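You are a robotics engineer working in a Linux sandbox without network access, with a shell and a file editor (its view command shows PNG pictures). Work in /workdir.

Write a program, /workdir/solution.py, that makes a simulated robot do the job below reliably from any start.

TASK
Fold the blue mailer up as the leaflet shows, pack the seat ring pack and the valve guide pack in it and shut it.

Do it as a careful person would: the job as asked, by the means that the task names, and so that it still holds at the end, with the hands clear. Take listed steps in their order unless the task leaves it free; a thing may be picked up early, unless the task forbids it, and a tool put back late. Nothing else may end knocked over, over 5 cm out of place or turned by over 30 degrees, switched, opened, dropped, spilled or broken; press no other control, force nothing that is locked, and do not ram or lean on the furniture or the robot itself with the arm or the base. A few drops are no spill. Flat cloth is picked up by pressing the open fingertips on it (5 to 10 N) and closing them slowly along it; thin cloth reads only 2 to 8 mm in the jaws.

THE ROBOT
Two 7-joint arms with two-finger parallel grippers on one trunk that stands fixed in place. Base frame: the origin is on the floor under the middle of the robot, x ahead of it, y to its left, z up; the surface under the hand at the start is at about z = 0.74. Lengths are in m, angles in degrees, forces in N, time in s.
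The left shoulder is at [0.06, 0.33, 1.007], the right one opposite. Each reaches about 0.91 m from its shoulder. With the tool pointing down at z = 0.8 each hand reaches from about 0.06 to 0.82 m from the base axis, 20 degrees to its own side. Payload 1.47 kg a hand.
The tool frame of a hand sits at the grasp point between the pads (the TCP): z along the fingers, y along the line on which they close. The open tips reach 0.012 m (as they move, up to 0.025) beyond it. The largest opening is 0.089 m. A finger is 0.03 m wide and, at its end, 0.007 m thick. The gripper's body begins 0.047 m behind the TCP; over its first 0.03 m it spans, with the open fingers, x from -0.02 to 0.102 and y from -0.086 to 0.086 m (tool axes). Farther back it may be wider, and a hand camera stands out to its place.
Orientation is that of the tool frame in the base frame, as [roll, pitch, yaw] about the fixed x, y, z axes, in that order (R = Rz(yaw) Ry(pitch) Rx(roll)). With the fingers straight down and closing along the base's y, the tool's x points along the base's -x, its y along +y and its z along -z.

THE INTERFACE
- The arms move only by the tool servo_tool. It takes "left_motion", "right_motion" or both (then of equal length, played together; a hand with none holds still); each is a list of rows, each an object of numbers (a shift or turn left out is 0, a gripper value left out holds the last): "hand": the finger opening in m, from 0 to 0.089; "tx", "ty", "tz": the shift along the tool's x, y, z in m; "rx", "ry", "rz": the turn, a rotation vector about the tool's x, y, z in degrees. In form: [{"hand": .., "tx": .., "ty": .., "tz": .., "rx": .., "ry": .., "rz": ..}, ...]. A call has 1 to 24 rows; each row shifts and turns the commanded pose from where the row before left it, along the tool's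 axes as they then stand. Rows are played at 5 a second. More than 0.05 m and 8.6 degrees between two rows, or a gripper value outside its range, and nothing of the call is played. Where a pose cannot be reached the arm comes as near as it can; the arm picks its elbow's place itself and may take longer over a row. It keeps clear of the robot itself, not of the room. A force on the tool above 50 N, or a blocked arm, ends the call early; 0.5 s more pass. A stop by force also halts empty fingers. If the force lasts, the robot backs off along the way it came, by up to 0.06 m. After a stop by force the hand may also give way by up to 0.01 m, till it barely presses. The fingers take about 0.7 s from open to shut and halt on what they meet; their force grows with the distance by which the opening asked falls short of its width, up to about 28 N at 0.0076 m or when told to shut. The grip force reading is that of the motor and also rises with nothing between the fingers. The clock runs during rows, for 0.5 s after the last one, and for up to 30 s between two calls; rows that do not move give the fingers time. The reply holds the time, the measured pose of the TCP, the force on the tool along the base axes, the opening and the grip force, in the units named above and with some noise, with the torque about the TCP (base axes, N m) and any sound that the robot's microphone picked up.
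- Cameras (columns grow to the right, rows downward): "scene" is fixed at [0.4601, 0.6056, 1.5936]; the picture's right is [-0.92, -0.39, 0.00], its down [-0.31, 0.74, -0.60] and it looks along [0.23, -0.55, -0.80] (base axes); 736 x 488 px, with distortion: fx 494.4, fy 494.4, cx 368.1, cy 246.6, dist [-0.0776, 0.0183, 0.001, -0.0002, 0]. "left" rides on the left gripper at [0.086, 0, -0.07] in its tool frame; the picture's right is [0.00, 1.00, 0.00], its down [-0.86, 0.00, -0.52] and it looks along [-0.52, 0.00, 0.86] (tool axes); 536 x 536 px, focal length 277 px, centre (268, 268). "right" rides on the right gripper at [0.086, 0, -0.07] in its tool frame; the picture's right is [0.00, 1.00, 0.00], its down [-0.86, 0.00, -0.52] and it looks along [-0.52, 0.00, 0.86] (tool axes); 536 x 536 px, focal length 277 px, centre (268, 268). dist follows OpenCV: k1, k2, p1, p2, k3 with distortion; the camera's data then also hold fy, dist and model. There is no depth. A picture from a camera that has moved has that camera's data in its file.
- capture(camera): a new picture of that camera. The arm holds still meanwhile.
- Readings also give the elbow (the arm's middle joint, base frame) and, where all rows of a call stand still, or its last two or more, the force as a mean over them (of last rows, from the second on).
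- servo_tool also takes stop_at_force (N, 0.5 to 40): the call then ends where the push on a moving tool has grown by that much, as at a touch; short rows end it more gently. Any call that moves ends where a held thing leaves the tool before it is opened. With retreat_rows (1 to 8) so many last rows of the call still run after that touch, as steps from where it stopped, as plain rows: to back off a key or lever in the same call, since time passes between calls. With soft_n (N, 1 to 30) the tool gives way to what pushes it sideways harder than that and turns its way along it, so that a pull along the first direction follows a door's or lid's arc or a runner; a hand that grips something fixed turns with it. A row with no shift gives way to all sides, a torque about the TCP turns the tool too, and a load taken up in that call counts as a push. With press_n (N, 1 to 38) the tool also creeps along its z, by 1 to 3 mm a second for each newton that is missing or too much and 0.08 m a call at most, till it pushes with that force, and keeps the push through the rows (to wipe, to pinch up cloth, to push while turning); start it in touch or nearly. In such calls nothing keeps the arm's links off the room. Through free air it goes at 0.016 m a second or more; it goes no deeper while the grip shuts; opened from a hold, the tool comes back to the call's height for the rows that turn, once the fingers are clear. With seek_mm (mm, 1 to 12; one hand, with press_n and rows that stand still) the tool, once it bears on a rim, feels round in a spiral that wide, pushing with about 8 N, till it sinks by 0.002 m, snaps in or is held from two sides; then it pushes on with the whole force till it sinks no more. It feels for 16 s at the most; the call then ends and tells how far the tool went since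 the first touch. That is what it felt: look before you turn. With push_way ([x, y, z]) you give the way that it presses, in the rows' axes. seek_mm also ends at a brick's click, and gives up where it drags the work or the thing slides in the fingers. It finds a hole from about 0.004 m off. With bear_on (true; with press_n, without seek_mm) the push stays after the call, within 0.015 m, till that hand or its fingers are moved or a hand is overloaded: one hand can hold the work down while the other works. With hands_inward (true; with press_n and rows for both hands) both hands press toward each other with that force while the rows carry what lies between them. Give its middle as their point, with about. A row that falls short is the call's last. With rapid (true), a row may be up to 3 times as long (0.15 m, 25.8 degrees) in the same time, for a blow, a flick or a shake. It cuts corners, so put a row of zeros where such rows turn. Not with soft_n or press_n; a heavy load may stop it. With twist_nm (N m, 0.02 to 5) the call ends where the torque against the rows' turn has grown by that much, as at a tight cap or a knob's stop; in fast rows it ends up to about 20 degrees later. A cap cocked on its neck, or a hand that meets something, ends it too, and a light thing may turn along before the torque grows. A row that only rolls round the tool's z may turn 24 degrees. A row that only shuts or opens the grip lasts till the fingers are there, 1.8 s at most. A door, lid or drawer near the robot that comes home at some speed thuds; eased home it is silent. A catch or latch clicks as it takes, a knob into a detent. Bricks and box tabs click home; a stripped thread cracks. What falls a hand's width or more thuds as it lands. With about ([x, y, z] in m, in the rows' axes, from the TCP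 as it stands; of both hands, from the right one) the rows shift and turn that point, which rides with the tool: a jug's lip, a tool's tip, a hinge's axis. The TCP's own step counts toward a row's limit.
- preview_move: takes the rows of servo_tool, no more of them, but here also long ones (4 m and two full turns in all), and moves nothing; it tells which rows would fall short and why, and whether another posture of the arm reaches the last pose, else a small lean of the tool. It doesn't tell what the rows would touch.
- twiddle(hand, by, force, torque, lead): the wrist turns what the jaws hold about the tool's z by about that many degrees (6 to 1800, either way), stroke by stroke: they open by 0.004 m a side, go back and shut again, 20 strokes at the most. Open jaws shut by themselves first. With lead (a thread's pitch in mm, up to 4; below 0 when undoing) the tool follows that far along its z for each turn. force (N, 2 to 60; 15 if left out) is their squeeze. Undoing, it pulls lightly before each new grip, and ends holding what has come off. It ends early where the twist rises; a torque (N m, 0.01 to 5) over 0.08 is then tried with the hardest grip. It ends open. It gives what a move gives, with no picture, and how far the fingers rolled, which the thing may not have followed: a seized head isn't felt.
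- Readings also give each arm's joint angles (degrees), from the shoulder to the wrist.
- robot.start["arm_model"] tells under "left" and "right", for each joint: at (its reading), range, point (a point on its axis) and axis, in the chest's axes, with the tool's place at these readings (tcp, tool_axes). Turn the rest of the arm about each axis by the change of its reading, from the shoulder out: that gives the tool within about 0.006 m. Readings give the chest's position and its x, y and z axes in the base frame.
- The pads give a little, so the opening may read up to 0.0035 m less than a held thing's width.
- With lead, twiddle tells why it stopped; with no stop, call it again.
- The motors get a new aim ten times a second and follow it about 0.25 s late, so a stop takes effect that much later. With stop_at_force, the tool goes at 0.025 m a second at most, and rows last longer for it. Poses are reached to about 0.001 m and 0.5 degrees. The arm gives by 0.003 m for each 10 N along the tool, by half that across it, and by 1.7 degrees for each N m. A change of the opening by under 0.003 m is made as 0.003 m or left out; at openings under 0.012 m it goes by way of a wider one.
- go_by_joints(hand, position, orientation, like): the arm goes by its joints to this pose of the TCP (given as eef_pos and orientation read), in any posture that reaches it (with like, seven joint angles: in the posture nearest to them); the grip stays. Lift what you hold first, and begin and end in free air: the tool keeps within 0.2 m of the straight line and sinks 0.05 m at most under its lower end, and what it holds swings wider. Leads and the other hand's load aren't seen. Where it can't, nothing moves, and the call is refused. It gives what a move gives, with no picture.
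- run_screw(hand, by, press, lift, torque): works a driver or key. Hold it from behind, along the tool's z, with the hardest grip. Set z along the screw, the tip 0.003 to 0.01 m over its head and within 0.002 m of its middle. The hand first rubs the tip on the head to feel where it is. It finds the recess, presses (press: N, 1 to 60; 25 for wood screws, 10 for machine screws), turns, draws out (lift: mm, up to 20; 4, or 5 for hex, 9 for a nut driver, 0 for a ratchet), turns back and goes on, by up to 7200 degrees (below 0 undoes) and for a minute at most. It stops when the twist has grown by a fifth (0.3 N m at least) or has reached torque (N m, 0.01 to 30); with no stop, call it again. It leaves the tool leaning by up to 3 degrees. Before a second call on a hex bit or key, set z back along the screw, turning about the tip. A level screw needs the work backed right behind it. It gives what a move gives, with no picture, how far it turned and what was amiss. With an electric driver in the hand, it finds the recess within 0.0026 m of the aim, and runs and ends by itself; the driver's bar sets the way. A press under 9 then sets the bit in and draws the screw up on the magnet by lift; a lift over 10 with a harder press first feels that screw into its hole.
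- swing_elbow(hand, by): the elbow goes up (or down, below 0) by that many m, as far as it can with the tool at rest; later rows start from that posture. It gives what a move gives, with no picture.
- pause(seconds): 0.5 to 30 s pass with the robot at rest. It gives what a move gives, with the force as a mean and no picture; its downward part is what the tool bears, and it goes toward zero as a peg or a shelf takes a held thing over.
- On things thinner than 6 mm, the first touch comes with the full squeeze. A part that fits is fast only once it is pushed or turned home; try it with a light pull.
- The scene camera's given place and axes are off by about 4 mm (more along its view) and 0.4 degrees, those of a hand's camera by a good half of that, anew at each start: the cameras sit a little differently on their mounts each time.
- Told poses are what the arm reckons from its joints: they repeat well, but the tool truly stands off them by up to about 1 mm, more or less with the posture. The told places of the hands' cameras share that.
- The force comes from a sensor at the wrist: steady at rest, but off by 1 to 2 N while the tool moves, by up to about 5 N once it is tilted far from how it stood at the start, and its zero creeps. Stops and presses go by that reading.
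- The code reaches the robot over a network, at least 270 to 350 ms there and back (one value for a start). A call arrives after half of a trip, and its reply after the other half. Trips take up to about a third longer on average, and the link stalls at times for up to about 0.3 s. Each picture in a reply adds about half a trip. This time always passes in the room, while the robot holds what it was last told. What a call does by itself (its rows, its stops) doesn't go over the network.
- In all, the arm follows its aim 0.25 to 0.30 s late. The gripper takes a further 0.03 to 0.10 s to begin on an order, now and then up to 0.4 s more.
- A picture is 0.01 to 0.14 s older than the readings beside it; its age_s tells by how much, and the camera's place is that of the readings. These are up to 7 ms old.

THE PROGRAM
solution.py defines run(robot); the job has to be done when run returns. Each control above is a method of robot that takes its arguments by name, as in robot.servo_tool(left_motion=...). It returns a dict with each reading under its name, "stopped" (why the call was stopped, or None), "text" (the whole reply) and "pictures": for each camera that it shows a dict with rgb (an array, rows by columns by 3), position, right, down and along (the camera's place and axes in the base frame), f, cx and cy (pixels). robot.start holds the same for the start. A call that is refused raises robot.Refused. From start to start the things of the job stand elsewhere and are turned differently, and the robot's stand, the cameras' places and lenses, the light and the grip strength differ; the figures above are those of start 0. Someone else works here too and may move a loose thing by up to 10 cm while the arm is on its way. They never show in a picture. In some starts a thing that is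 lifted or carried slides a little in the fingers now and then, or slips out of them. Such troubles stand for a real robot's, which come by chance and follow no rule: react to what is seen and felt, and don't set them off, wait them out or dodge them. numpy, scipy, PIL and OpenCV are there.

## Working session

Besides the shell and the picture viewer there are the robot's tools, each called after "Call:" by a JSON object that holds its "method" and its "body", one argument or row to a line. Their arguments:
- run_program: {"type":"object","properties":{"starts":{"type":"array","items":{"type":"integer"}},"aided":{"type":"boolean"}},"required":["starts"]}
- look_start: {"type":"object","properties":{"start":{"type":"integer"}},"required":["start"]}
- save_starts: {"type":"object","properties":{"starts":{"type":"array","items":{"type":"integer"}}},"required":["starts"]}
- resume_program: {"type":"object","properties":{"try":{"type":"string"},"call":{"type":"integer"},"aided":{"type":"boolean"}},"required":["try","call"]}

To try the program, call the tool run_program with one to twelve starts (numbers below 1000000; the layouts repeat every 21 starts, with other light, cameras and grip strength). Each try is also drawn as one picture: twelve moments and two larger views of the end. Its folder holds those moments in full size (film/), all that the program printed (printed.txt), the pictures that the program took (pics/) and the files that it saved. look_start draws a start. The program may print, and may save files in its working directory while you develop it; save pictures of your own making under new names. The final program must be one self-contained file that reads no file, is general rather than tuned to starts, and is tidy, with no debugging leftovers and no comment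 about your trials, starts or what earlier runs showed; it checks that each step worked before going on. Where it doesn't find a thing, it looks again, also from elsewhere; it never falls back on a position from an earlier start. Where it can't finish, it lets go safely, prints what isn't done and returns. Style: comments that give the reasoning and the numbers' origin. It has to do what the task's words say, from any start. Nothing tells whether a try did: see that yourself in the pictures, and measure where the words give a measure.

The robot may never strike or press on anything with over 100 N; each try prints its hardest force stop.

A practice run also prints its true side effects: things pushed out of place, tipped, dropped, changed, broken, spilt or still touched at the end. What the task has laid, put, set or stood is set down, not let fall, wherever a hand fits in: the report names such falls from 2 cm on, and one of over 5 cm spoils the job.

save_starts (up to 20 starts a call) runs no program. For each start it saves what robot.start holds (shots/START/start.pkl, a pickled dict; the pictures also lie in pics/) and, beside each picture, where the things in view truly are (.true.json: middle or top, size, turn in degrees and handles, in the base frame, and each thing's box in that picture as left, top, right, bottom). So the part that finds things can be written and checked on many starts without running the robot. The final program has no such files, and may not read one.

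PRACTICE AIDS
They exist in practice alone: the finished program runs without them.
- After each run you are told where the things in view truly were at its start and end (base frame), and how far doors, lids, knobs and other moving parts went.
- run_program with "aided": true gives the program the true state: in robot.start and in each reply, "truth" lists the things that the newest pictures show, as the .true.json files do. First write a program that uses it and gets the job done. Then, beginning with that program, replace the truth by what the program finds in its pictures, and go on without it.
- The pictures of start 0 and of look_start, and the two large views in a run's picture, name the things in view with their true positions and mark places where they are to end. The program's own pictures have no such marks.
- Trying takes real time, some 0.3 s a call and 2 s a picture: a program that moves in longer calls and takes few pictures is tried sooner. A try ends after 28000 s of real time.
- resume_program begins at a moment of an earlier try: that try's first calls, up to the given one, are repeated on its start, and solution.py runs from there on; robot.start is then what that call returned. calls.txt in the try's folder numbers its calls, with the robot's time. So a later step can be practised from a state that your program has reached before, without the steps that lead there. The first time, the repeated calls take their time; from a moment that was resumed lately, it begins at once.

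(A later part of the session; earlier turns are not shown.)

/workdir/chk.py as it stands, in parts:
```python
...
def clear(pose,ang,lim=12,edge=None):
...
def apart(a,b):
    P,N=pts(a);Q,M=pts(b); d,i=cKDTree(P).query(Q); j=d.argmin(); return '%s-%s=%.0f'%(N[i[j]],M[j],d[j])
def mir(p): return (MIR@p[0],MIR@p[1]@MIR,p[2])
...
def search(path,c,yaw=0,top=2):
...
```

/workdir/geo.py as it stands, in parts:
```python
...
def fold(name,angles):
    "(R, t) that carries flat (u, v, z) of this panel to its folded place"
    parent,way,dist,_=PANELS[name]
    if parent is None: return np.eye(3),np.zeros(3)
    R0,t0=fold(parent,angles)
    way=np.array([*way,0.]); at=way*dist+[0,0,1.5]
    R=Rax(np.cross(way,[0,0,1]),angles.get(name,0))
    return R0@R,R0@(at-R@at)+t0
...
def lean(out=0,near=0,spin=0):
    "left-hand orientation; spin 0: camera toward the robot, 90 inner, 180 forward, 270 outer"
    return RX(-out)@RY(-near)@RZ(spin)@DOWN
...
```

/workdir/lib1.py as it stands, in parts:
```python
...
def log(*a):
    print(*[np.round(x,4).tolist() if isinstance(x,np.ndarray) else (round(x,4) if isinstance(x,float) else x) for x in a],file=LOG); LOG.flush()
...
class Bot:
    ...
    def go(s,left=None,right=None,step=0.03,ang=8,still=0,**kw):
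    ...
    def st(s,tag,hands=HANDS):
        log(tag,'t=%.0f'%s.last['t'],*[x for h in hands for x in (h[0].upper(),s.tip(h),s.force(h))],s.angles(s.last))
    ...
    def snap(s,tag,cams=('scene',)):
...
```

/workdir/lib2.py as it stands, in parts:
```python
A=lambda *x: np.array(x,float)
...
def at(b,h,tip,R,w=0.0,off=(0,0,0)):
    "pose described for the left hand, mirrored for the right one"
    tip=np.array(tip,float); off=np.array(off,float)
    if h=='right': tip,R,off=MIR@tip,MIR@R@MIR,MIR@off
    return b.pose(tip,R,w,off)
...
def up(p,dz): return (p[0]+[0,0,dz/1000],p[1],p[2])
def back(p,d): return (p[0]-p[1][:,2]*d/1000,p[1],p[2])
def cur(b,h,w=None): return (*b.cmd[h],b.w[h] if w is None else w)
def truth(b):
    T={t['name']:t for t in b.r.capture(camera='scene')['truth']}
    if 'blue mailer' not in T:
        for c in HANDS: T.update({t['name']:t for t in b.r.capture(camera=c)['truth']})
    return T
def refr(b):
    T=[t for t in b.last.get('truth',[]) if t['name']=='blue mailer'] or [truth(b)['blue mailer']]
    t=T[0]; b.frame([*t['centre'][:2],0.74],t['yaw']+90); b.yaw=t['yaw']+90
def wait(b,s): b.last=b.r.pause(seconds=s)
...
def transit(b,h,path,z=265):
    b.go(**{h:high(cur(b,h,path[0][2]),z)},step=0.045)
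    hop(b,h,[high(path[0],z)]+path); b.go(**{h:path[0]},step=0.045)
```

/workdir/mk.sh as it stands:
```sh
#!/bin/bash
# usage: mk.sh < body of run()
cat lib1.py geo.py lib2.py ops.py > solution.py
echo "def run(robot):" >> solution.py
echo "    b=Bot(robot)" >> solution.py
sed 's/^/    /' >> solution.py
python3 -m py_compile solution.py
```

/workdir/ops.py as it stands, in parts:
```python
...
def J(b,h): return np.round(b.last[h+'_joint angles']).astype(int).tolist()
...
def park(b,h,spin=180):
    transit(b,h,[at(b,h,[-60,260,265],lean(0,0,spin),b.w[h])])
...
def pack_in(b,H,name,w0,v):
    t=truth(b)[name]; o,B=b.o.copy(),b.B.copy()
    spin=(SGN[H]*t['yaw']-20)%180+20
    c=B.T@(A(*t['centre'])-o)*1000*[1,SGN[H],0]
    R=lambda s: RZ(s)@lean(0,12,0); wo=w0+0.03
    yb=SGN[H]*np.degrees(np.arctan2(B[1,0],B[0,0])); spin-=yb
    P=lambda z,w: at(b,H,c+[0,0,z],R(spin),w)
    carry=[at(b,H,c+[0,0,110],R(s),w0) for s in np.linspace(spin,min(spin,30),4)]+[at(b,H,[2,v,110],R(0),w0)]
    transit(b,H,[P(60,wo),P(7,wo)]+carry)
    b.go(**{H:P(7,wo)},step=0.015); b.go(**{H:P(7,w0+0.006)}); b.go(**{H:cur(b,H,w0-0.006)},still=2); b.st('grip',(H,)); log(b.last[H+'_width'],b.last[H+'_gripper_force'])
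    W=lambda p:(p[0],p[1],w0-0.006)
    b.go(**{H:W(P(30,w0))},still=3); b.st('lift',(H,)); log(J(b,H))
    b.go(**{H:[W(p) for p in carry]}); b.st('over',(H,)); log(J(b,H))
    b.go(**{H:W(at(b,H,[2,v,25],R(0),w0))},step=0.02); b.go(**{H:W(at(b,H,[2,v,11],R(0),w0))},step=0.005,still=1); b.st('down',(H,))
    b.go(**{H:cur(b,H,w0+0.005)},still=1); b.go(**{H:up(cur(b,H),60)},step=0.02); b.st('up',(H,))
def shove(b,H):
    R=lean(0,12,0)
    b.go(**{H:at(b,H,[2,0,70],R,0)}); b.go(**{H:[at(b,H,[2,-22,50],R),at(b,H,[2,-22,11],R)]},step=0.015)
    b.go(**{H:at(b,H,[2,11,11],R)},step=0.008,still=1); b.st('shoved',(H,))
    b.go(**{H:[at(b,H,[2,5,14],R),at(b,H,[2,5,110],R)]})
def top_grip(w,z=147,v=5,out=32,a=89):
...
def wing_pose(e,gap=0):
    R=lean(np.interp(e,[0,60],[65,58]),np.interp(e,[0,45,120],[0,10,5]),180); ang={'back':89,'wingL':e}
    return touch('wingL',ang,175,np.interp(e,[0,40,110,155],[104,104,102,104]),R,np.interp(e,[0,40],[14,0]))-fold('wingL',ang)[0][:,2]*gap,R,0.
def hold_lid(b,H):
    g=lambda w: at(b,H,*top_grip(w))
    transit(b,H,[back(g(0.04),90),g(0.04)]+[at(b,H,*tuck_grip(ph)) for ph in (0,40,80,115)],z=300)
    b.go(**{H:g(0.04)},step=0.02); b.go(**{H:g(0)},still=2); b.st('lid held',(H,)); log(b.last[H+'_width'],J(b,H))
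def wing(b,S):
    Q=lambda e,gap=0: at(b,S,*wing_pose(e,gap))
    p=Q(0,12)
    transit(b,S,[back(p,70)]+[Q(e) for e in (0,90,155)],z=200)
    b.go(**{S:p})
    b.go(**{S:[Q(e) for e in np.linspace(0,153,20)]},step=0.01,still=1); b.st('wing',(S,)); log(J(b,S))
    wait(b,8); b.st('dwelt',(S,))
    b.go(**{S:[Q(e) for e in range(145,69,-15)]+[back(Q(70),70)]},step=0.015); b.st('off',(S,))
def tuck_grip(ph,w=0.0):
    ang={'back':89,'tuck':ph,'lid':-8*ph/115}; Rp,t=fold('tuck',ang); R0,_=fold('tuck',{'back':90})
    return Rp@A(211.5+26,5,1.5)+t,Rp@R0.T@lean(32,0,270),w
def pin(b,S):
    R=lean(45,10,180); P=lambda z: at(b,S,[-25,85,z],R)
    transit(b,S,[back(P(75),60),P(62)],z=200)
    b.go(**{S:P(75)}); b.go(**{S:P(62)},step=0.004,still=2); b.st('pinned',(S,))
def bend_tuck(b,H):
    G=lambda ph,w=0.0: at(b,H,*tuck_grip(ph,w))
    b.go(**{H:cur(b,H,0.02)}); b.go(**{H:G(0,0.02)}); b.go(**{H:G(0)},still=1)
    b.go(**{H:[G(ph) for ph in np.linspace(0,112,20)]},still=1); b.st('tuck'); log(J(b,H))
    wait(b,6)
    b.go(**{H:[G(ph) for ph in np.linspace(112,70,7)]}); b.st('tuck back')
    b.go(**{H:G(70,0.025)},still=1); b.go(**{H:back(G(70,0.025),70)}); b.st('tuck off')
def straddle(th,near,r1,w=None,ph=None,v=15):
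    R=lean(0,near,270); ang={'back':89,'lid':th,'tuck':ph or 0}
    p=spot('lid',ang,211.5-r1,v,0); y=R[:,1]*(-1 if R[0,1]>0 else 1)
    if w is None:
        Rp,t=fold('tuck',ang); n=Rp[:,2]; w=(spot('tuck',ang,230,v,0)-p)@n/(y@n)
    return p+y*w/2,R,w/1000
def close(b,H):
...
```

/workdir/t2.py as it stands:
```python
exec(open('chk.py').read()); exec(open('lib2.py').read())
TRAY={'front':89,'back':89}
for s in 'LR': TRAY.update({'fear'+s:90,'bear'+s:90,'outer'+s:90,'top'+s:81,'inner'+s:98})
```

Call:
{"method": "resume_program", "body": {
  "try": "runs/028_start0",
  "call": 136,
  "aided": true
}}

```text
start 0: the program crashed; ended at 449 s after 23 calls; force stops 0; side effects: none; picture: runs/029_start0/film.png
truly, at the start (base frame, m): blue mailer middle [0.588, 0.089, 0.741], turned -86.0 degrees; seat ring pack middle [0.588, 0.367, 0.748], turned -5.0 degrees; blue mailer inside top [0.592, 0.089, 0.743], turned -86.0 degrees; valve guide pack middle [0.574, -0.251, 0.748], turned -126.0 degrees; blue mailer right front ear middle [0.515, -0.02, 0.741], turned to -0.0 degrees (shut 90.0, open 0.0); blue mailer right inner wall middle [0.6, -0.088, 0.741], turned to 0.0 degrees (shut 90.0, open 0.0); blue mailer right wall top middle [0.598, -0.056, 0.741], turned to 0.0 degrees (shut 90.0, open 0.0); blue mailer right outer wall middle [0.595, -0.024, 0.741], turned to -0.0 degrees (shut 90.0, open 0.0); blue mailer front wall middle [0.507, 0.083, 0.741], turned to 0.0 degrees (shut 90.0, open 0.0); blue mailer left front ear middle [0.501, 0.186, 0.741], turned to -0.0 degrees (shut 90.0, open 0.0); blue mailer right back ear middle [0.675, -0.009, 0.741], turned to 0.0 degrees (shut 90.0, open 0.0); blue mailer left wall top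 middle [0.578, 0.233, 0.741], turned to 0.0 degrees (shut 90.0, open 0.0); blue mailer left inner wall middle [0.576, 0.265, 0.741], turned to 0.0 degrees (shut 90.0, open 0.0); blue mailer left outer wall middle [0.58, 0.201, 0.741], turned to -0.0 degrees (shut 90.0, open 0.0); blue mailer back wall middle [0.669, 0.094, 0.741], turned to -0.0 degrees (shut 90.0, open 0.0); blue mailer right lid wing middle [0.756, 0.007, 0.741], turned to 0.0 degrees (shut 90.0, open 0.0)
truly, at the end (base frame, m): blue mailer middle [0.549, 0.048, 0.741], turned -94.0 degrees; seat ring pack middle [0.55, 0.1, 0.751], turned 175.0 degrees; blue mailer inside top [0.553, 0.048, 0.743], turned -94.0 degrees; valve guide pack middle [0.574, -0.251, 0.748], turned -126.0 degrees; blue mailer right lid wing middle [0.596, -0.048, 0.851], turned to 1.1 degrees (shut 90.0, open 0.0); blue mailer right wall top middle [0.544, -0.032, 0.8], turned to 80.8 degrees (shut 90.0, open 0.0); blue mailer tuck flap middle [0.603, 0.045, 0.927], turned to -0.0 degrees (shut 90.0, open 0.0); blue mailer right outer wall middle [0.544, -0.035, 0.771], turned to 89.6 degrees (shut 90.0, open 0.0); blue mailer right inner wall middle [0.545, -0.028, 0.772], turned to 98.4 degrees (shut 90.0, open 0.0); blue mailer right front ear middle [0.514, -0.03, 0.769], turned to 89.5 degrees (shut 90.0, open 0.0); blue mailer lid middle [0.603, 0.045, 0.85], turned to 0.5 degrees (shut 90.0, open 0.0); blue mailer back wall middle [0.602, 0.045, 0.771], turned to 89.3 degrees (shut 90.0, open 0.0); blue mailer left lid wing middle [0.608, 0.138, 0.851], turned to 1.3 degrees (shut 90.0, open 0.0); blue mailer front wall middle [0.497, 0.051, 0.77], turned to 89.2 degrees (shut 90.0, open 0.0); blue mailer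 left wall top middle [0.554, 0.128, 0.8], turned to 81.1 degrees (shut 90.0, open 0.0); blue mailer left front ear middle [0.524, 0.13, 0.769], turned to 89.5 degrees (shut 90.0, open 0.0)
truly, parts that move: blue mailer right front ear turns from 90 (shut) to 0 (open) degrees: -0 at the start, -0 to 90.5 on the way, 89.5 at the end; blue mailer right inner wall turns from 90 (shut) to 0 (open) degrees: 0 at the start, 0 to 110.1 on the way, 98.4 at the end; blue mailer right wall top turns from 90 (shut) to 0 (open) degrees: 0 at the start, 0 to 98.4 on the way, 80.8 at the end; blue mailer right outer wall turns from 90 (shut) to 0 (open) degrees: -0 at the start, -0 to 90.4 on the way, 89.6 at the end; blue mailer front wall turns from 90 (shut) to 0 (open) degrees: 0 at the start, 0 to 89.2 on the way, 89.2 at the end; blue mailer left front ear turns from 90 (shut) to 0 (open) degrees: -0 at the start, -0 to 89.5 on the way, 89.5 at the end; blue mailer right back ear turns from 90 (shut) to 0 (open) degrees: 0 at the start, 0 to 93.3 on the way, 89.5 at the end; blue mailer left wall top turns from 90 (shut) to 0 (open) degrees: 0 at the start, 0 to 81.1 on the way, 81.1 at the end
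Traceback (most recent call last):
  File "solution.py", line 409, in run
    pack_in(b,'right','valve guide pack',0.050,15); b.go(right=up(cur(b,'right'),60)); b.snap('valve',('right',))
    ~~~~~~~^^^^^^^^^^^^^^^^^^^^^^^^^^^^^^^^^^^^^^^
  File "solution.py", line 335, in pack_in
    t=truth(b)[name]; o,B=b.o.copy(),b.B.copy()
      ~~~~~~~~^^^^^^
KeyError: 'valve guide pack'
```

```bash
cd /workdir; cat > sh.sh <<'E'
#!/bin/bash
# show the newest log without the tray's settled creases
d=$(ls -d runs/* | tail -1); echo $d
grep -v '^snap' $d/log.txt | sed -E 's/ ([LR](FE|BE|OW|IW|WT)|FW)=-?[0-9]+//g' | cut -c1-${1:-150}
E
chmod +x sh.sh; ./sh.sh
```

```text
runs/029_start0
hop left [1.0, 22.0, -5.0, 77.0, 0.0, 92.0, -9.0] margin 32 dq 1 2.8s
grip t=414 L [39.7, 308.8, 5.7] [0.2, -0.4, 0.2] base=[0, 0, 1]/-90/0 RDW=1 LDW=1 BW=89
0.0419 16.8
lift t=416 L [40.0, 308.1, 29.3] [0.2, -0.1, -0.5] base=[0, 0, 1]/-90/0 RDW=1 LDW=1 BW=89
[0, 33, -4, 99, 0, 60, -9]
over t=424 L [1.4, 15.4, 108.1] [-0.1, 0.0, -1.1] base=[1, -11, 1]/-94/0 LDW=1 BW=89 RDW=1
[4, 17, 27, 118, -22, 39, -135]
down t=428 L [1.7, 16.1, 9.3] [-0.1, 0.0, -0.6] base=[1, -11, 1]/-94/0 BW=89 LDW=1 RDW=1
up t=431 L [1.4, 16.1, 70.8] [-0.1, 0.0, -0.4] base=[1, -11, 1]/-94/0 BW=89 LDW=1
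   sync left [-0.8776, 0.6, -2.1288] 0.3241
shoved t=437 L [2.4, 11.6, 11.7] [0.0, 0.1, -0.6] base=[1, -11, 1]/-94/0 BW=89 LDW=1 RDW=1
hop left [7.0, -10.0, -5.0, 117.0, -1.0, 73.0, 92.0] margin 64 dq 2 5.8s
```

View /workdir/runs/029_start0/snaps.png

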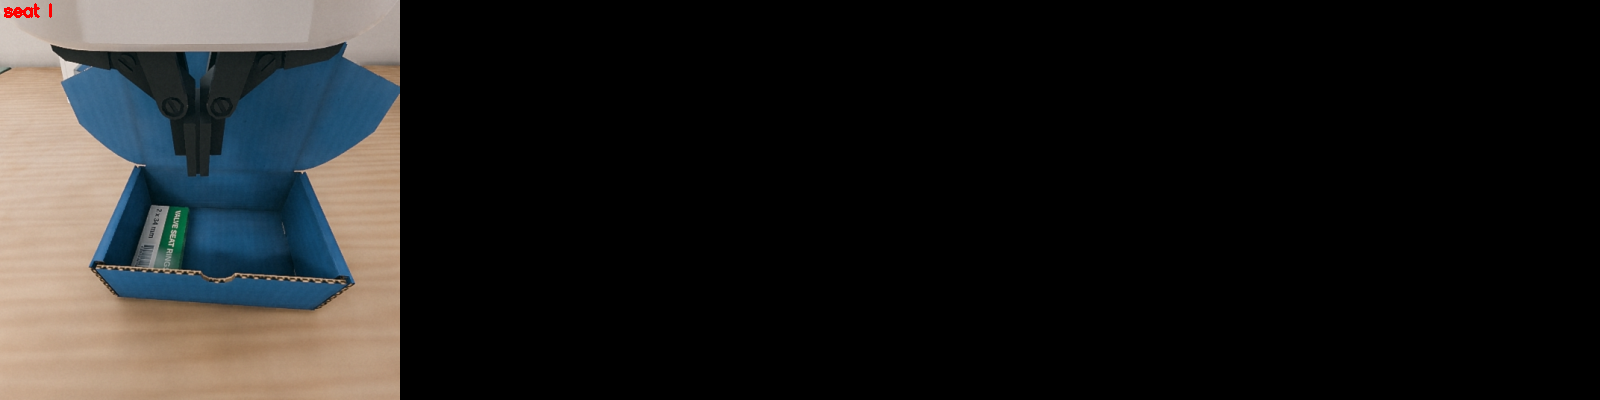

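```bash
cd /workdir; python3 - <<'E'
s=open('ops.py').read()
s=s.replace("t=truth(b)[name]; o,B","t=PACKS[name]; o,B")
s=s.replace("carry=[at(b,H,c+[0,0,110],R(s),w0) for s in np.linspace(spin,min(spin,30),4)]+[at(b,H,[2,v,110],R(0),w0)]",
"carry=[at(b,H,A(c[0],c[1],100)*(1-f)+A(-50,220,100)*f,R(spin+(min(spin,20)-spin)*f),w0) for f in np.linspace(0,1,4)]+[at(b,H,[-50,v+20,100],R(0),w0),at(b,H,[2,v,95],R(0),w0)]")
s+="PACKS={'seat ring pack':{'centre':[0.588,0.367,0.748],'yaw':-5},'valve guide pack':{'centre':[0.574,-0.251,0.748],'yaw':-126}}\n"
s=s.replace("b.go(**{H:[at(b,H,[2,5,14],R),at(b,H,[2,5,110],R)]})","b.go(**{H:[at(b,H,[2,5,14],R),at(b,H,[2,5,100],R),at(b,H,[-60,5,130],R)]})")
open('ops.py','w').write(s)
E
./mk.sh <<'E'
refr(b)
pack_in(b,'left','seat ring pack',0.042,15); shove(b,'left'); b.snap('seat',('left',)); park(b,'left',270)
refr(b); pack_in(b,'right','valve guide pack',0.050,15); b.go(right=at(b,'right',[-60,5,130],lean(0,12,0),0.055)); b.snap('valve',('right',))
refr(b)
park(b,'right'); hold_lid(b,'left'); wing(b,'right'); b.snap('w1',('scene',))
b.go(left=cur(b,'left',0.03)); b.go(left=back(cur(b,'left'),130)); park(b,'left')
refr(b); hold_lid(b,'right'); wing(b,'left'); b.snap('w2',('scene',))
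pin(b,'left'); bend_tuck(b,'right'); b.snap('tuck',('scene',))
close(b,'right')
b.go(left=back(cur(b,'left'),100)); wait(b,10); b.st('end'); b.snap('end',('scene','left'))
E
```

```text
(no output)
```

Call:
{"method": "resume_program", "body": {
  "try": "runs/028_start0",
  "call": 136,
  "aided": true
}}

```text
start 0: the program ran to its end; ended at 640 s after 107 calls; force stops 0; side effects: none; picture: runs/030_start0/film.png
truly, at the start (base frame, m): blue mailer middle [0.588, 0.089, 0.741], turned -86.0 degrees; seat ring pack middle [0.588, 0.367, 0.748], turned -5.0 degrees; blue mailer inside top [0.592, 0.089, 0.743], turned -86.0 degrees; valve guide pack middle [0.574, -0.251, 0.748], turned -126.0 degrees; blue mailer right front ear middle [0.515, -0.02, 0.741], turned to -0.0 degrees (shut 90.0, open 0.0); blue mailer right inner wall middle [0.6, -0.088, 0.741], turned to 0.0 degrees (shut 90.0, open 0.0); blue mailer right wall top middle [0.598, -0.056, 0.741], turned to 0.0 degrees (shut 90.0, open 0.0); blue mailer right outer wall middle [0.595, -0.024, 0.741], turned to -0.0 degrees (shut 90.0, open 0.0); blue mailer front wall middle [0.507, 0.083, 0.741], turned to 0.0 degrees (shut 90.0, open 0.0); blue mailer left front ear middle [0.501, 0.186, 0.741], turned to -0.0 degrees (shut 90.0, open 0.0); blue mailer right back ear middle [0.675, -0.009, 0.741], turned to 0.0 degrees (shut 90.0, open 0.0); blue mailer left wall top middle [0.578, 0.233, 0.741], turned to 0.0 degrees (shut 90.0, open 0.0); blue mailer left inner wall middle [0.576, 0.265, 0.741], turned to 0.0 degrees (shut 90.0, open 0.0); blue mailer left outer wall middle [0.58, 0.201, 0.741], turned to -0.0 degrees (shut 90.0, open 0.0); blue mailer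 back wall middle [0.669, 0.094, 0.741], turned to -0.0 degrees (shut 90.0, open 0.0); blue mailer right lid wing middle [0.756, 0.007, 0.741], turned to 0.0 degrees (shut 90.0, open 0.0)
truly, at the end (base frame, m): blue mailer middle [0.469, 0.051, 0.741], turned -90.0 degrees; seat ring pack middle [0.475, 0.102, 0.751], turned 177.0 degrees; valve guide pack middle [0.472, 0.037, 0.751], turned -1.0 degrees; blue mailer tuck flap middle [0.492, 0.051, 0.911], turned to 65.1 degrees (shut 90.0, open 0.0); blue mailer lid middle [0.518, 0.051, 0.85], turned to 1.5 degrees (shut 90.0, open 0.0); blue mailer right lid wing middle [0.496, -0.021, 0.85], turned to 89.3 degrees (shut 90.0, open 0.0); blue mailer left lid wing middle [0.497, 0.123, 0.85], turned to 91.0 degrees (shut 90.0, open 0.0); blue mailer left wall top middle [0.469, 0.131, 0.8], turned to 81.5 degrees (shut 90.0, open 0.0); blue mailer right wall top middle [0.469, -0.029, 0.8], turned to 81.3 degrees (shut 90.0, open 0.0); blue mailer left outer wall middle [0.469, 0.135, 0.771], turned to 89.6 degrees (shut 90.0, open 0.0); blue mailer left inner wall middle [0.469, 0.127, 0.772], turned to 97.7 degrees (shut 90.0, open 0.0); blue mailer left front ear middle [0.439, 0.131, 0.769], turned to 89.5 degrees (shut 90.0, open 0.0); blue mailer back wall middle [0.521, 0.051, 0.771], turned to 91.3 degrees (shut 90.0, open 0.0); blue mailer right inner wall middle [0.469, -0.025, 0.772], turned to 97.9 degrees (shut 90.0, open 0.0); blue mailer right outer wall middle [0.469, -0.032, 0.771], turned to 89.6 degrees (shut 90.0, open 0.0); blue mailer front wall middle [0.416, 0.051, 0.77], turned to 89.6 degrees (shut 90.0, open 0.0)
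truly, parts that move: blue mailer right front ear turns from 90 (shut) to 0 (open) degrees: -0 at the start, -0 to 89.5 on the way, 89.5 at the end; blue mailer right inner wall turns from 90 (shut) to 0 (open) degrees: 0 at the start, 0 to 98.4 on the way, 97.9 at the end; blue mailer right wall top turns from 90 (shut) to 0 (open) degrees: 0 at the start, 0 to 81.3 on the way, 81.3 at the end; blue mailer right outer wall turns from 90 (shut) to 0 (open) degrees: -0 at the start, -0 to 89.6 on the way, 89.6 at the end; blue mailer front wall turns from 90 (shut) to 0 (open) degrees: 0 at the start, 0 to 89.6 on the way, 89.6 at the end; blue mailer left front ear turns from 90 (shut) to 0 (open) degrees: -0 at the start, -0 to 89.5 on the way, 89.5 at the end; blue mailer right back ear turns from 90 (shut) to 0 (open) degrees: 0 at the start, 0 to 89.5 on the way, 89.5 at the end; blue mailer left wall top turns from 90 (shut) to 0 (open) degrees: 0 at the start, 0 to 81.5 on the way, 81.5 at the end
```

```bash
cd /workdir; ./sh.sh
```

```text
runs/030_start0
hop left [1.0, 22.0, -5.0, 77.0, 0.0, 92.0, -9.0] margin 32 dq 1 2.8s
grip t=414 L [41.1, 308.2, 6.3] [0.2, -0.2, 0.6] base=[0, 0, 1]/-90/0 RDW=1 LDW=1
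0.0419 16.9
lift t=415 L [41.0, 307.5, 29.8] [0.1, -0.1, -0.4] base=[0, 0, 1]/-90/0 RDW=1 LDW=1
[0, 33, -4, 99, 0, 59, -9]
over t=424 L [2.2, 14.6, 94.3] [0.4, 0.3, -0.9] base=[0, 0, 1]/-90/0 LDW=1 BW=89 RDW=1
[11, 17, 19, 118, -19, 36, -136]
down t=427 L [2.2, 15.0, 10.8] [-0.1, 0.1, -1.0] base=[0, 0, 1]/-90/0 BW=89
up t=430 L [1.6, 15.9, 71.1] [0.2, 0.0, -0.6] base=[0, 0, 1]/-90/0 BW=89 LDW=1
shoved t=435 L [2.2, 10.7, 10.6] [0.0, -0.1, -0.1] base=[0, 0, 1]/-90/0 BW=89
hop left [7.0, -10.0, -5.0, 117.0, -1.0, 73.0, 92.0] margin 64 dq 2 5.6s
hop right [18.0, 17.0, -7.0, 86.0, -6.0, 86.0, -42.0] margin 46 dq 4 6.1s
grip t=461 R [26.7, -311.1, 5.4] [0.3, 0.8, -0.1] base=[0, 0, 1]/-90/0 RDW=1 LDW=1 BW=89
0.05 16.7
lift t=463 R [27.1, -310.8, 29.2] [0.3, 0.6, -1.5] base=[0, 0, 1]/-90/0 RDW=1 LDW=1 BW=89
[17, 30, -5, 106, -7, 54, -37]
over t=470 R [2.2, -15.4, 92.6] [0.1, 1.0, -2.0] base=[0, 0, 1]/-90/0 RDW=1 BW=89 LDW=1
[27, 29, 14, 100, -21, 44, -126]
down t=473 R [2.7, -16.0, 8.9] [0.4, 1.3, -1.4] base=[0, 0, 1]/-90/0 BW=89 RDW=1 LDW=1
up t=476 R [1.9, -15.8, 69.5] [-0.1, 1.1, -0.6] base=[0, 0, 1]/-90/0 BW=89 RDW=1
hop right [19.0, -6.0, -2.0, 114.0, -0.0, 72.0, 17.0] margin 67 dq 6 3.9s
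hop left [7.0, 15.0, 2.0, 89.0, 32.0, 74.0, 91.0] margin 7 dq 1 2.7s
lid held t=495 L [58.1, 6.7, 154.9] [-0.7, 3.8, 11.0] base=[2, -4, 2]/-89/0 TF=2 LDW=1 RDW=1 BW=89
0.0036 [12, 23, 4, 101, 37, 54, 84]
hop right [-0.0, 29.0, -1.0, 98.0, 69.0, 76.0, -35.0] margin 64 dq 1 2.5s
wing t=507 R [25.2, -51.1, 124.5] [-4.3, -0.5, 0.1] base=[2, -5, 2]/-90/0 TF=2 RDW=151 D=-1 LDW=1 BW=90
[11, 25, 8, 114, 81, 49, -42]
dwelt t=516 R [25.4, -51.4, 124.6] [-4.4, 0.1, 0.1] base=[2, -5, 2]/-90/0 TF=2 RDW=151 D=-1 LDW=1 BW=90
off t=519 R [18.4, -153.0, 161.0] [-3.0, 1.0, 0.0] base=[2, -5, 2]/-90/0 TF=2 LDW=1 RDW=90 BW=90
hop left [7.0, -10.0, -5.0, 117.0, -1.0, 73.0, 2.0] margin 64 dq 3 2.8s
hop right [21.0, 22.0, -0.0, 81.0, 33.0, 70.0, 101.0] margin 5 dq 1 3.6s
lid held t=540 R [56.9, -5.6, 155.2] [-2.2, -3.2, 10.8] base=[2, 4, 1]/-90/0 TF=2 RDW=90 LDW=1 BW=90
0.0036 [23, 31, 3, 90, 36, 51, 95]
hop left [-14.0, 32.0, 1.0, 92.0, 62.0, 85.0, -36.0] margin 61 dq 2 2.3s
wing t=551 L [26.5, 50.8, 124.5] [-0.7, 1.4, -1.2] base=[2, 5, 2]/-90/0 TF=2 LDW=155 RDW=90 BW=90
[-4, 22, 9, 118, 72, 57, -44]
dwelt t=560 L [26.2, 51.1, 124.5] [-1.0, 0.9, -1.1] base=[2, 5, 2]/-90/0 TF=1 LDW=154 RDW=90 BW=90
off t=563 L [19.0, 152.5, 161.3] [0.2, 0.5, -0.9] base=[2, 5, 2]/-90/0 TF=1 RDW=90 LDW=91 BW=90
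hop left [12.0, -5.0, -13.0, 133.0, 57.0, 55.0, -32.0] margin 46 dq 1 1.6s
pinned t=571 L [-25.5, 85.9, 65.2] [-2.5, 1.2, 6.0] base=[2, 5, 1]/-90/0 TF=1 LDW=91 RDW=90 BW=90
   ! the right forearm leant on something, up to 18 N | stops so far: 1 | stopped in row 21 (right hand): the arm was blocked (forearm on something ou
tuck t=581 L [-22.8, 87.5, 65.2] [0.3, 1.5, -0.2] R [39.8, -4.5, 158.1] [-3.9, 2.2, -1.5] base=[13, 5, 2]/-88/0 TF=98 RDW=90 LDW=91 BW=89
[-4, 76, 50, 117, -19, -86, 39]
   ! the right forearm leant on something, up to 37 N | stops so far: 2 | stopped in row 2 (right hand): the arm was blocked (forearm on something out
tuck back t=589 L [-23.2, 87.0, 65.5] [0.4, 1.3, 1.2] R [38.7, -3.6, 158.6] [-3.8, 2.7, -1.7] base=[15, 6, 2]/-88/1 TF=97 D=1 RDW=90 LDW=91 BW=89
   ! the right forearm leant on something, up to 6 N | stops so far: 2
   ! stops so far: 2
tuck off t=592 L [-23.1, 87.0, 65.0] [0.0, 0.9, -0.6] R [-12.7, -42.6, 198.0] [-1.8, 2.7, -0.5] base=[15, 5, 1]/-88/0 LDW=91 TF=56 RDW=90 D=2 BW=90
   ! stops so far: 2
hop right [33.0, 34.0, 4.0, 61.0, -2.0, 85.0, 127.0] margin 26 dq 0 3.8s
   ! stops so far: 2
   ! stops so far: 2
   ! stops so far: 2
52 t=605 L [-23.3, 87.0, 64.8] [0.1, 0.4, -1.0] R [-43.5, -15.9, 114.9] [2.1, -0.3, 3.3] base=[-44, 2, 1]/-102/0 D=9 TF=61 LDW=91 RDW=89 BW=91
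   ! stops so far: 2
66 t=608 L [-23.0, 87.4, 65.1] [0.0, 0.3, -1.2] R [-24.3, -15.8, 109.9] [-0.1, 0.4, -0.5] base=[-72, 4, 5]/-95/3 D=-11 TF=85 LDW=91 RDW=89 BW=90
   ! stops so far: 2
114 t=611 L [-23.1, 87.2, 65.1] [0.0, 0.3, -0.9] R [-17.4, -15.7, 101.6] [0.4, 0.1, 7.6] base=[-76, -1, 2]/-91/0 D=-5 TF=108 LDW=91 RDW=89 BW=89
   ! stops so far: 2
68 t=615 L [-23.4, 87.1, 65.4] [0.2, 0.4, -0.9] R [-19.0, -14.2, 100.6] [1.0, -3.8, 25.8] base=[-76, -1, 2]/-91/0 TF=114 LDW=91 RDW=89 BW=90
   ! stops so far: 2
free t=617 L [-23.2, 87.1, 65.3] [0.0, 0.7, -0.9] R [-38.2, -14.7, 94.7] [0.3, -1.0, 10.5] base=[-76, 0, 2]/-90/0 D=-4 LDW=91 TF=96 RDW=89 BW=90
   ! stops so far: 2
88 t=620 L [-23.5, 87.0, 65.5] [0.2, 0.5, -0.8] R [-46.0, -13.4, 93.8] [0.1, -6.3, 37.2] base=[-76, 0, 2]/-90/0 D=1 LDW=91 TF=94 RDW=89 BW=90
   ! stops so far: 2
home t=622 L [-23.6, 86.9, 65.7] [0.1, 0.5, -0.8] R [-45.5, -12.9, 93.4] [-0.6, -9.5, 46.5] base=[-75, 0, 2]/-90/0 D=2 LDW=91 TF=94 RDW=89 BW=90
   ! stops so far: 2
up t=624 L [-23.3, 87.1, 65.4] [0.3, 0.4, -0.9] R [-52.8, -13.3, 94.2] [1.0, -0.7, 19.8] base=[-75, 0, 1]/-90/0 D=3 LDW=91 TF=90 RDW=89 BW=90
   ! stops so far: 2
up t=626 L [-23.0, 87.2, 65.1] [0.1, 0.7, -0.9] R [-59.8, -16.0, 177.3] [0.7, 1.2, -0.3] base=[-82, -3, 1]/-90/0 TF=65 LDW=91 D=2 RDW=89 BW=91
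   ! stops so far: 2
   sync left [1.9596, 2.5418, 3.0418] 0.2015
end t=639 L [-40.3, 157.0, 134.4] [0.2, 0.3, -0.8] R [-59.6, -16.1, 177.8] [0.5, 1.2, 0.1] base=[-82, -3, 1]/-90/0 TF=65 D=2 RDW=89 LDW=91 BW=91
```

View /workdir/runs/030_start0/snaps.png

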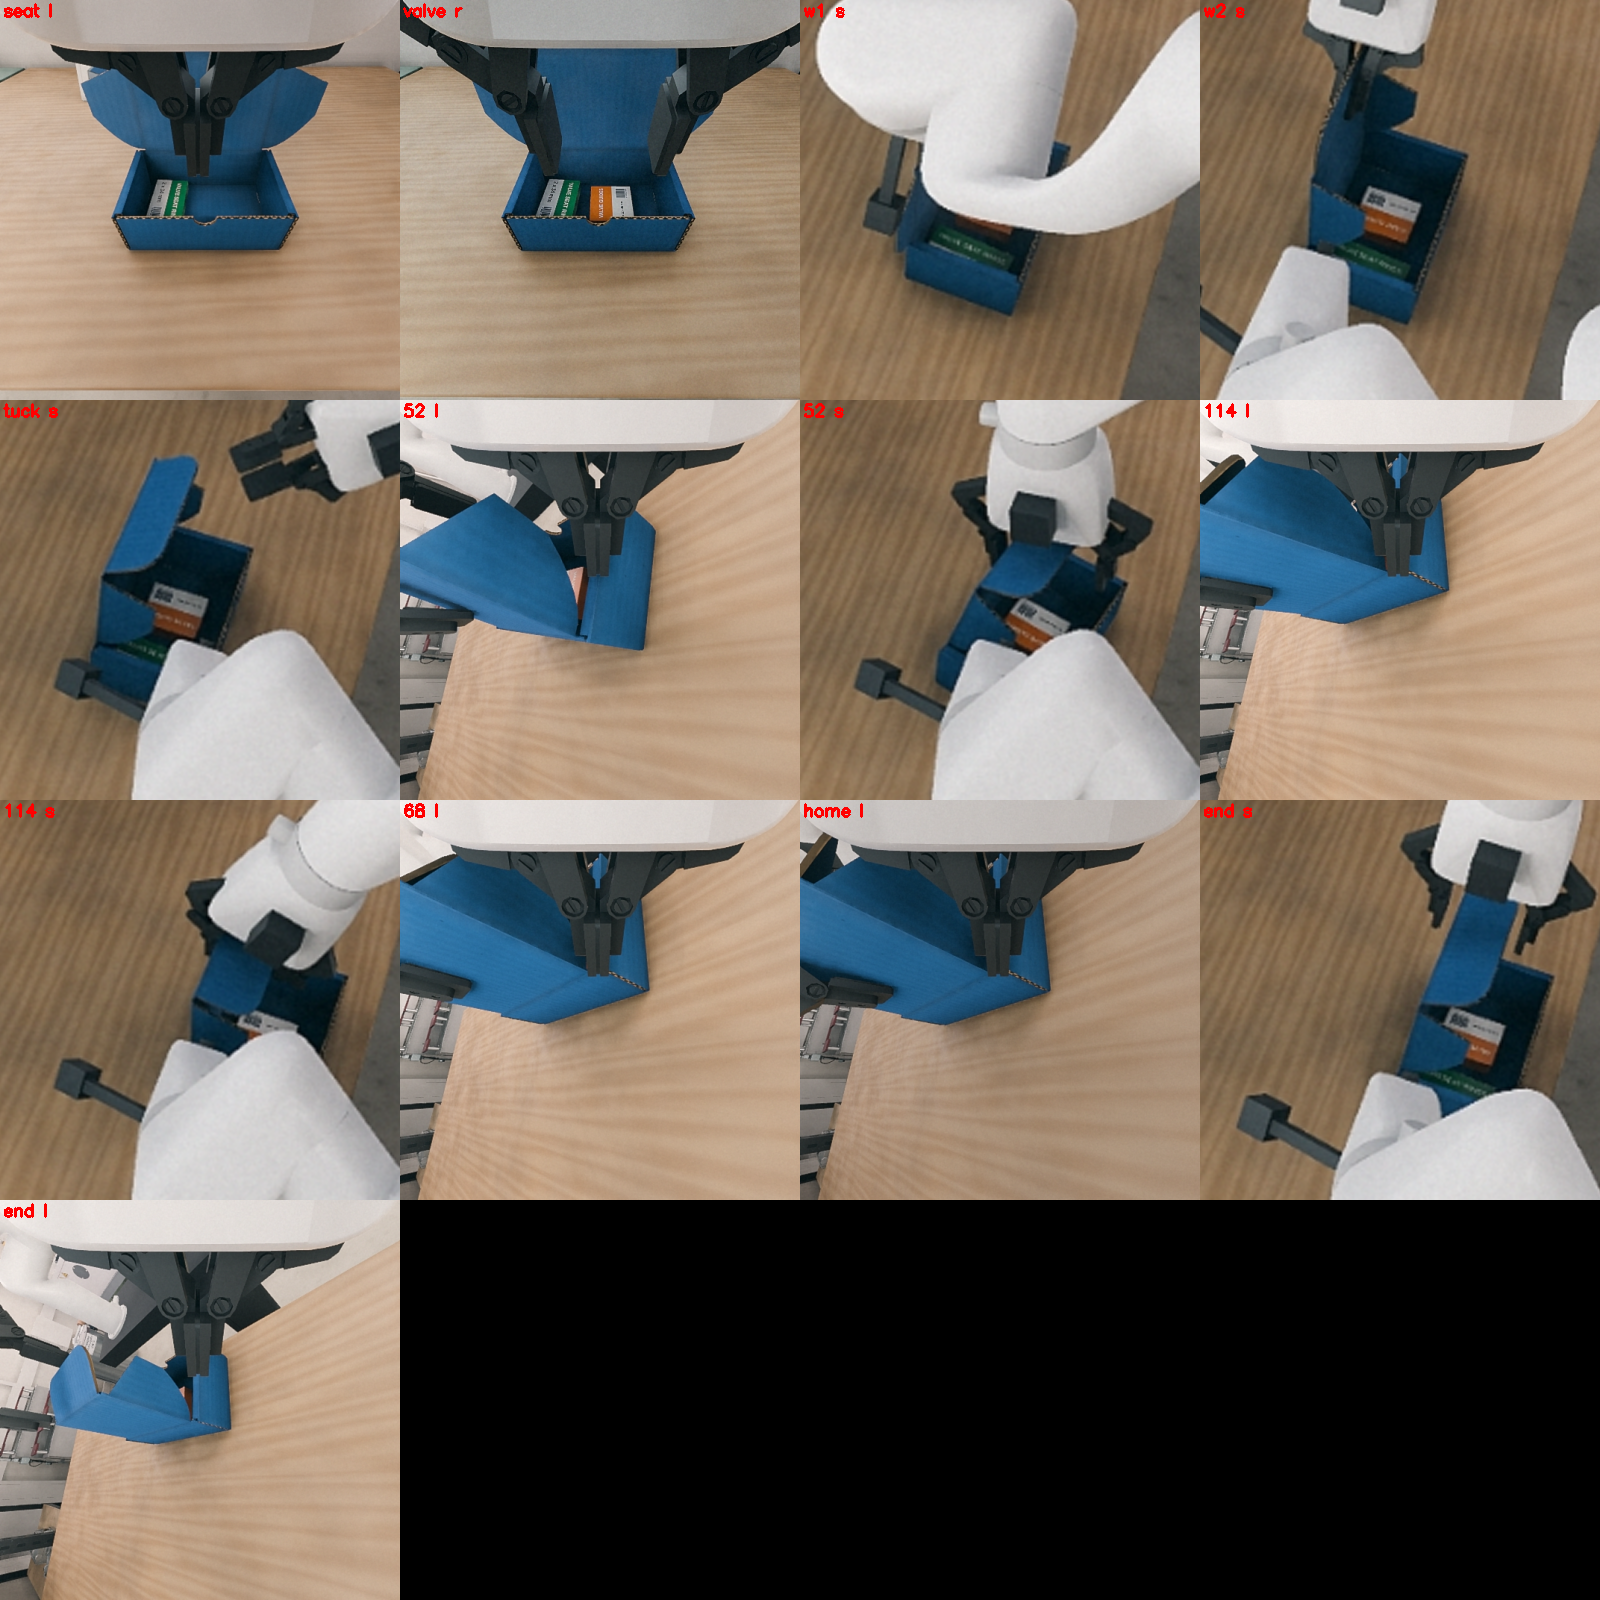

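```bash
cd /workdir; python3 - <<'E'
s=open('ops.py').read()
i=s.index('def hold_lid'); j=s.index('def wing(b')
s=s[:i]+'''def hold_tuck(b,H,ph):
    g=lambda w: at(b,H,*tuck_grip(ph,w))
    transit(b,H,[back(g(0.026),70),g(0.026)]+[at(b,H,*tuck_grip(p)) for p in np.linspace(ph,112 if ph==0 else ph,5)],z=265)
    b.go(**{H:g(0.026)},step=0.02); b.go(**{H:g(0)},still=2); b.st('tuck held',(H,)); log(b.last[H+'_width'],J(b,H))
def drop_tuck(b,H):
    b.go(**{H:cur(b,H,0.022)},still=1); b.go(**{H:back(cur(b,H),90)}); b.st('tuck off',(H,))
'''+s[j:]
i=s.index('def tuck_grip'); j=s.index('def straddle')
s=s[:i]+'''def tuck_grip(ph,w=0.0):
    ang={'back':89,'tuck':ph}; Rp,t=fold('tuck',ang); R0,_=fold('tuck',{'back':90})
    return Rp@A(211.5+30,42,1.5)+t,Rp@R0.T@lean(65,0,270),w
def pin_pose(z,u=5):
    R=lean(42,0,180); w=0.016; y=R[:,1]*np.sign(R[1,1])
    return A(u,81.5,z)+y*w*500,R,w
def pin(b,S):
    P=lambda z: at(b,S,*pin_pose(z))
    transit(b,S,[back(P(70),60),P(57)],z=200)
    b.go(**{S:P(70)}); b.go(**{S:P(57)},step=0.004,still=2); b.st('pinned',(S,))
def unpin(b,S):
    b.go(**{S:[up(cur(b,S),15),back(up(cur(b,S),15),70)]})
def bend_tuck(b,H):
    G=lambda ph,w=0.0: at(b,H,*tuck_grip(ph,w))
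    b.go(**{H:[G(ph) for ph in np.linspace(0,112,24)]},still=1); b.st('tuck'); log(J(b,H),b.last[H+'_elbow'])
    wait(b,6)
    b.go(**{H:[G(ph) for ph in np.linspace(112,66,7)]}); b.st('tuck back')
'''+s[j:]
s=s.replace("def straddle(th,near,r1,w=None,ph=None,v=15):\n    R=lean(0,near,270)","def straddle(th,near,r1,w=None,ph=None,v=0):\n    R=lean(0,near,270)")
open('ops.py','w').write(s)
E
cat > t3.py <<'E'
exec(open('t2.py').read()); exec(open('ops.py').read())
T={**TRAY,'wingL':90,'wingR':90}
pinp=pin_pose(62)
for th in (0,30,60,90): print(clear(pinp,{**T,'lid':th,'tuck':66}))
print('flat',clear(pinp,TRAY))
for ph in (0,40,80,112): print(ph,clear(tuck_grip(ph,0.003),{**TRAY,'tuck':ph},lim=20),apart(tuck_grip(ph),mir(pinp)))
print(clear(tuck_grip(66,0.026),{**T,'tuck':66},lim=20))
for e in (0,90,155): print(clear(wing_pose(e),{**TRAY,'tuck':66,'wingL':e},lim=20),apart(wing_pose(e),mir(tuck_grip(66))))
for c in ((0.5,-0.1),(0.5,0.13),(0.56,0.0)): print(c,search([tuck_grip(p) for p in range(0,113,14)],c))
print(apart(straddle(90,0,20,64),mir(pinp)),apart(straddle(68,29,33,ph=114),mir(pinp)))
E
python3 t3.py; grep -n "capture" runs/030_start0/calls.txt | tail -22 | head -12
```

```text
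topL/tip=1 outerL/tip=3 innerL/tip=4 bearL/tip=12
topL/tip=1 wingL/tip=3 outerL/tip=3 innerL/tip=4 bearL/tip=12 wingL/fin18=12
topL/tip=1 wingL/tip=3 outerL/tip=3 innerL/tip=4 lid/tip=10 bearL/tip=12 wingL/fin18=12
topL/tip=1 outerL/tip=3 innerL/tip=4 lid/tip=6 wingL/tip=7 bearL/tip=12
flat topL/tip=1 outerL/tip=3 innerL/tip=4 wingL/body=11 bearL/tip=12
0 tuck/fin18=0 tuck/tip=0 lid/tip=16 tip-body=143
40 tuck/fin18=0 tuck/tip=0 lid/tip=15 tip-fin62=136
80 tuck/fin18=0 tuck/tip=0 lid/tip=15 tip-fin62=128
112 tuck/fin18=0 tuck/tip=0 wingL/body=6 lid/tip=11 lid/fin18=16 topL/body=17 outerL/body=18 wingL/fin18=18 wingL/tip=19 tip-fin62=126
wingL/fin18=6 wingL/tip=9 tuck/tip=11 tuck/fin18=11 lid/tip=19
wingL/fin18=0 wingL/tip=0 tip-tip=150
wingL/tip=0 wingL/fin18=13 lid/tip=15 tip-tip=117
wingL/tip=0 wingL/fin18=7 tuck/fin38=10 lid/tip=12 lid/fin18=13 tip-tip=91
(0.5, -0.1) m 44(j5) j3=43 j5 68..130 j6 33..70 j7 -109..58 || m 39(j5) j3=10 j5 80..135 j6 45..84 j7 -100..55
(0.5, 0.13) m 40(j4) j3=30 j5 58..95 j6 65..81 j7 -96..52 || m 40(j4) j3=-2 j5 66..101 j6 70..97 j7 -94..48
(0.56, 0.0) m 53(j4) j3=35 j5 59..110 j6 43..67 j7 -100..61 || m 52(j4) j3=5 j5 71..119 j6 55..85 j7 -93..56
dark-body=36 dark-body=52
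23:23 50.0 s capture
24:24 50.5 s capture
27:27 59.7 s capture
154:154 438.2 s capture
172:172 478.2 s capture
188:188 519.5 s capture
206:206 563.6 s capture
220:220 592.7 s capture
226:226 605.8 s capture
227:227 606.2 s capture
230:230 612.0 s capture
231:231 612.4 s capture
```

```bash
cd /workdir; sed -i 's/ph=None,v=0)/ph=None,v=12)/' ops.py
./mk.sh <<'E'
refr(b)
park(b,'right'); pin(b,'left'); hold_tuck(b,'right',0); bend_tuck(b,'right')
unpin(b,'left'); wing(b,'left'); drop_tuck(b,'right'); b.snap('w1',('scene',))
refr(b); hold_tuck(b,'left',66); wing(b,'right'); pin(b,'right'); drop_tuck(b,'left'); b.snap('w2',('scene',))
refr(b); close(b,'left')
unpin(b,'right'); wait(b,10); b.st('end'); b.snap('end',('scene','left'))
E
```

```text
(no output)
```

Call:
{"method": "resume_program", "body": {
  "try": "runs/030_start0",
  "call": 172,
  "aided": true
}}

```text
start 0: the program ran to its end; ended at 638 s after 71 calls; force stops 0; side effects: none; picture: runs/031_start0/film.png
truly, at the start (base frame, m): blue mailer middle [0.588, 0.089, 0.741], turned -86.0 degrees; seat ring pack middle [0.588, 0.367, 0.748], turned -5.0 degrees; blue mailer inside top [0.592, 0.089, 0.743], turned -86.0 degrees; valve guide pack middle [0.574, -0.251, 0.748], turned -126.0 degrees; blue mailer right front ear middle [0.515, -0.02, 0.741], turned to -0.0 degrees (shut 90.0, open 0.0); blue mailer right inner wall middle [0.6, -0.088, 0.741], turned to 0.0 degrees (shut 90.0, open 0.0); blue mailer right wall top middle [0.598, -0.056, 0.741], turned to 0.0 degrees (shut 90.0, open 0.0); blue mailer right outer wall middle [0.595, -0.024, 0.741], turned to -0.0 degrees (shut 90.0, open 0.0); blue mailer front wall middle [0.507, 0.083, 0.741], turned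 to 0.0 degrees (shut 90.0, open 0.0); blue mailer left front ear middle [0.501, 0.186, 0.741], turned to -0.0 degrees (shut 90.0, open 0.0); blue mailer right back ear middle [0.675, -0.009, 0.741], turned to 0.0 degrees (shut 90.0, open 0.0); blue mailer left wall top middle [0.578, 0.233, 0.741], turned to 0.0 degrees (shut 90.0, open 0.0); blue mailer left inner wall middle [0.576, 0.265, 0.741], turned to 0.0 degrees (shut 90.0, open 0.0); blue mailer left outer wall middle [0.58, 0.201, 0.741], turned to -0.0 degrees (shut 90.0, open 0.0); blue mailer back wall middle [0.669, 0.094, 0.741], turned to -0.0 degrees (shut 90.0, open 0.0); blue mailer right lid wing middle [0.756, 0.007, 0.741], turned to 0.0 degrees (shut 90.0, open 0.0)
truly, at the end (base frame, m): blue mailer middle [0.552, 0.06, 0.741], turned -90.0 degrees; blue mailer right wall top middle [0.552, -0.02, 0.8], turned to 81.0 degrees (shut 90.0, open 0.0); blue mailer right outer wall middle [0.552, -0.024, 0.771], turned to 89.6 degrees (shut 90.0, open 0.0); blue mailer right lid wing middle [0.553, -0.013, 0.777], turned to 88.9 degrees (shut 90.0, open 0.0); blue mailer right inner wall middle [0.552, -0.017, 0.772], turned to 98.2 degrees (shut 90.0, open 0.0); blue mailer lid middle [0.552, 0.06, 0.798], turned to 90.7 degrees (shut 90.0, open 0.0); blue mailer left wall top middle [0.552, 0.14, 0.8], turned to 81.2 degrees (shut 90.0, open 0.0); blue mailer tuck flap middle [0.502, 0.06, 0.771], turned to 88.9 degrees (shut 90.0, open 0.0); blue mailer front wall middle [0.499, 0.06, 0.77], turned to 89.2 degrees (shut 90.0, open 0.0); blue mailer left lid wing middle [0.552, 0.132, 0.777], turned to 88.9 degrees (shut 90.0, open 0.0); blue mailer left front ear middle [0.522, 0.14, 0.769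], turned to 89.5 degrees (shut 90.0, open 0.0); blue mailer left inner wall middle [0.552, 0.136, 0.772], turned to 98.0 degrees (shut 90.0, open 0.0); blue mailer back wall middle [0.604, 0.06, 0.771], turned to 91.2 degrees (shut 90.0, open 0.0); blue mailer left outer wall middle [0.552, 0.143, 0.771], turned to 89.6 degrees (shut 90.0, open 0.0)
truly, parts that move: blue mailer right front ear turns from 90 (shut) to 0 (open) degrees: -0 at the start, -0 to 90 on the way, 89.5 at the end; blue mailer right inner wall turns from 90 (shut) to 0 (open) degrees: 0 at the start, 0 to 98.4 on the way, 98.2 at the end; blue mailer right wall top turns from 90 (shut) to 0 (open) degrees: 0 at the start, 0 to 81 on the way, 81 at the end; blue mailer right outer wall turns from 90 (shut) to 0 (open) degrees: -0 at the start, -0 to 90.4 on the way, 89.6 at the end; blue mailer front wall turns from 90 (shut) to 0 (open) degrees: 0 at the start, 0 to 89.6 on the way, 89.2 at the end; blue mailer left front ear turns from 90 (shut) to 0 (open) degrees: -0 at the start, -0 to 89.5 on the way, 89.5 at the end; blue mailer right back ear turns from 90 (shut) to 0 (open) degrees: 0 at the start, 0 to 90 on the way, 89.5 at the end; blue mailer left wall top turns from 90 (shut) to 0 (open) degrees: 0 at the start, 0 to 81.2 on the way, 81.2 at the end
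```

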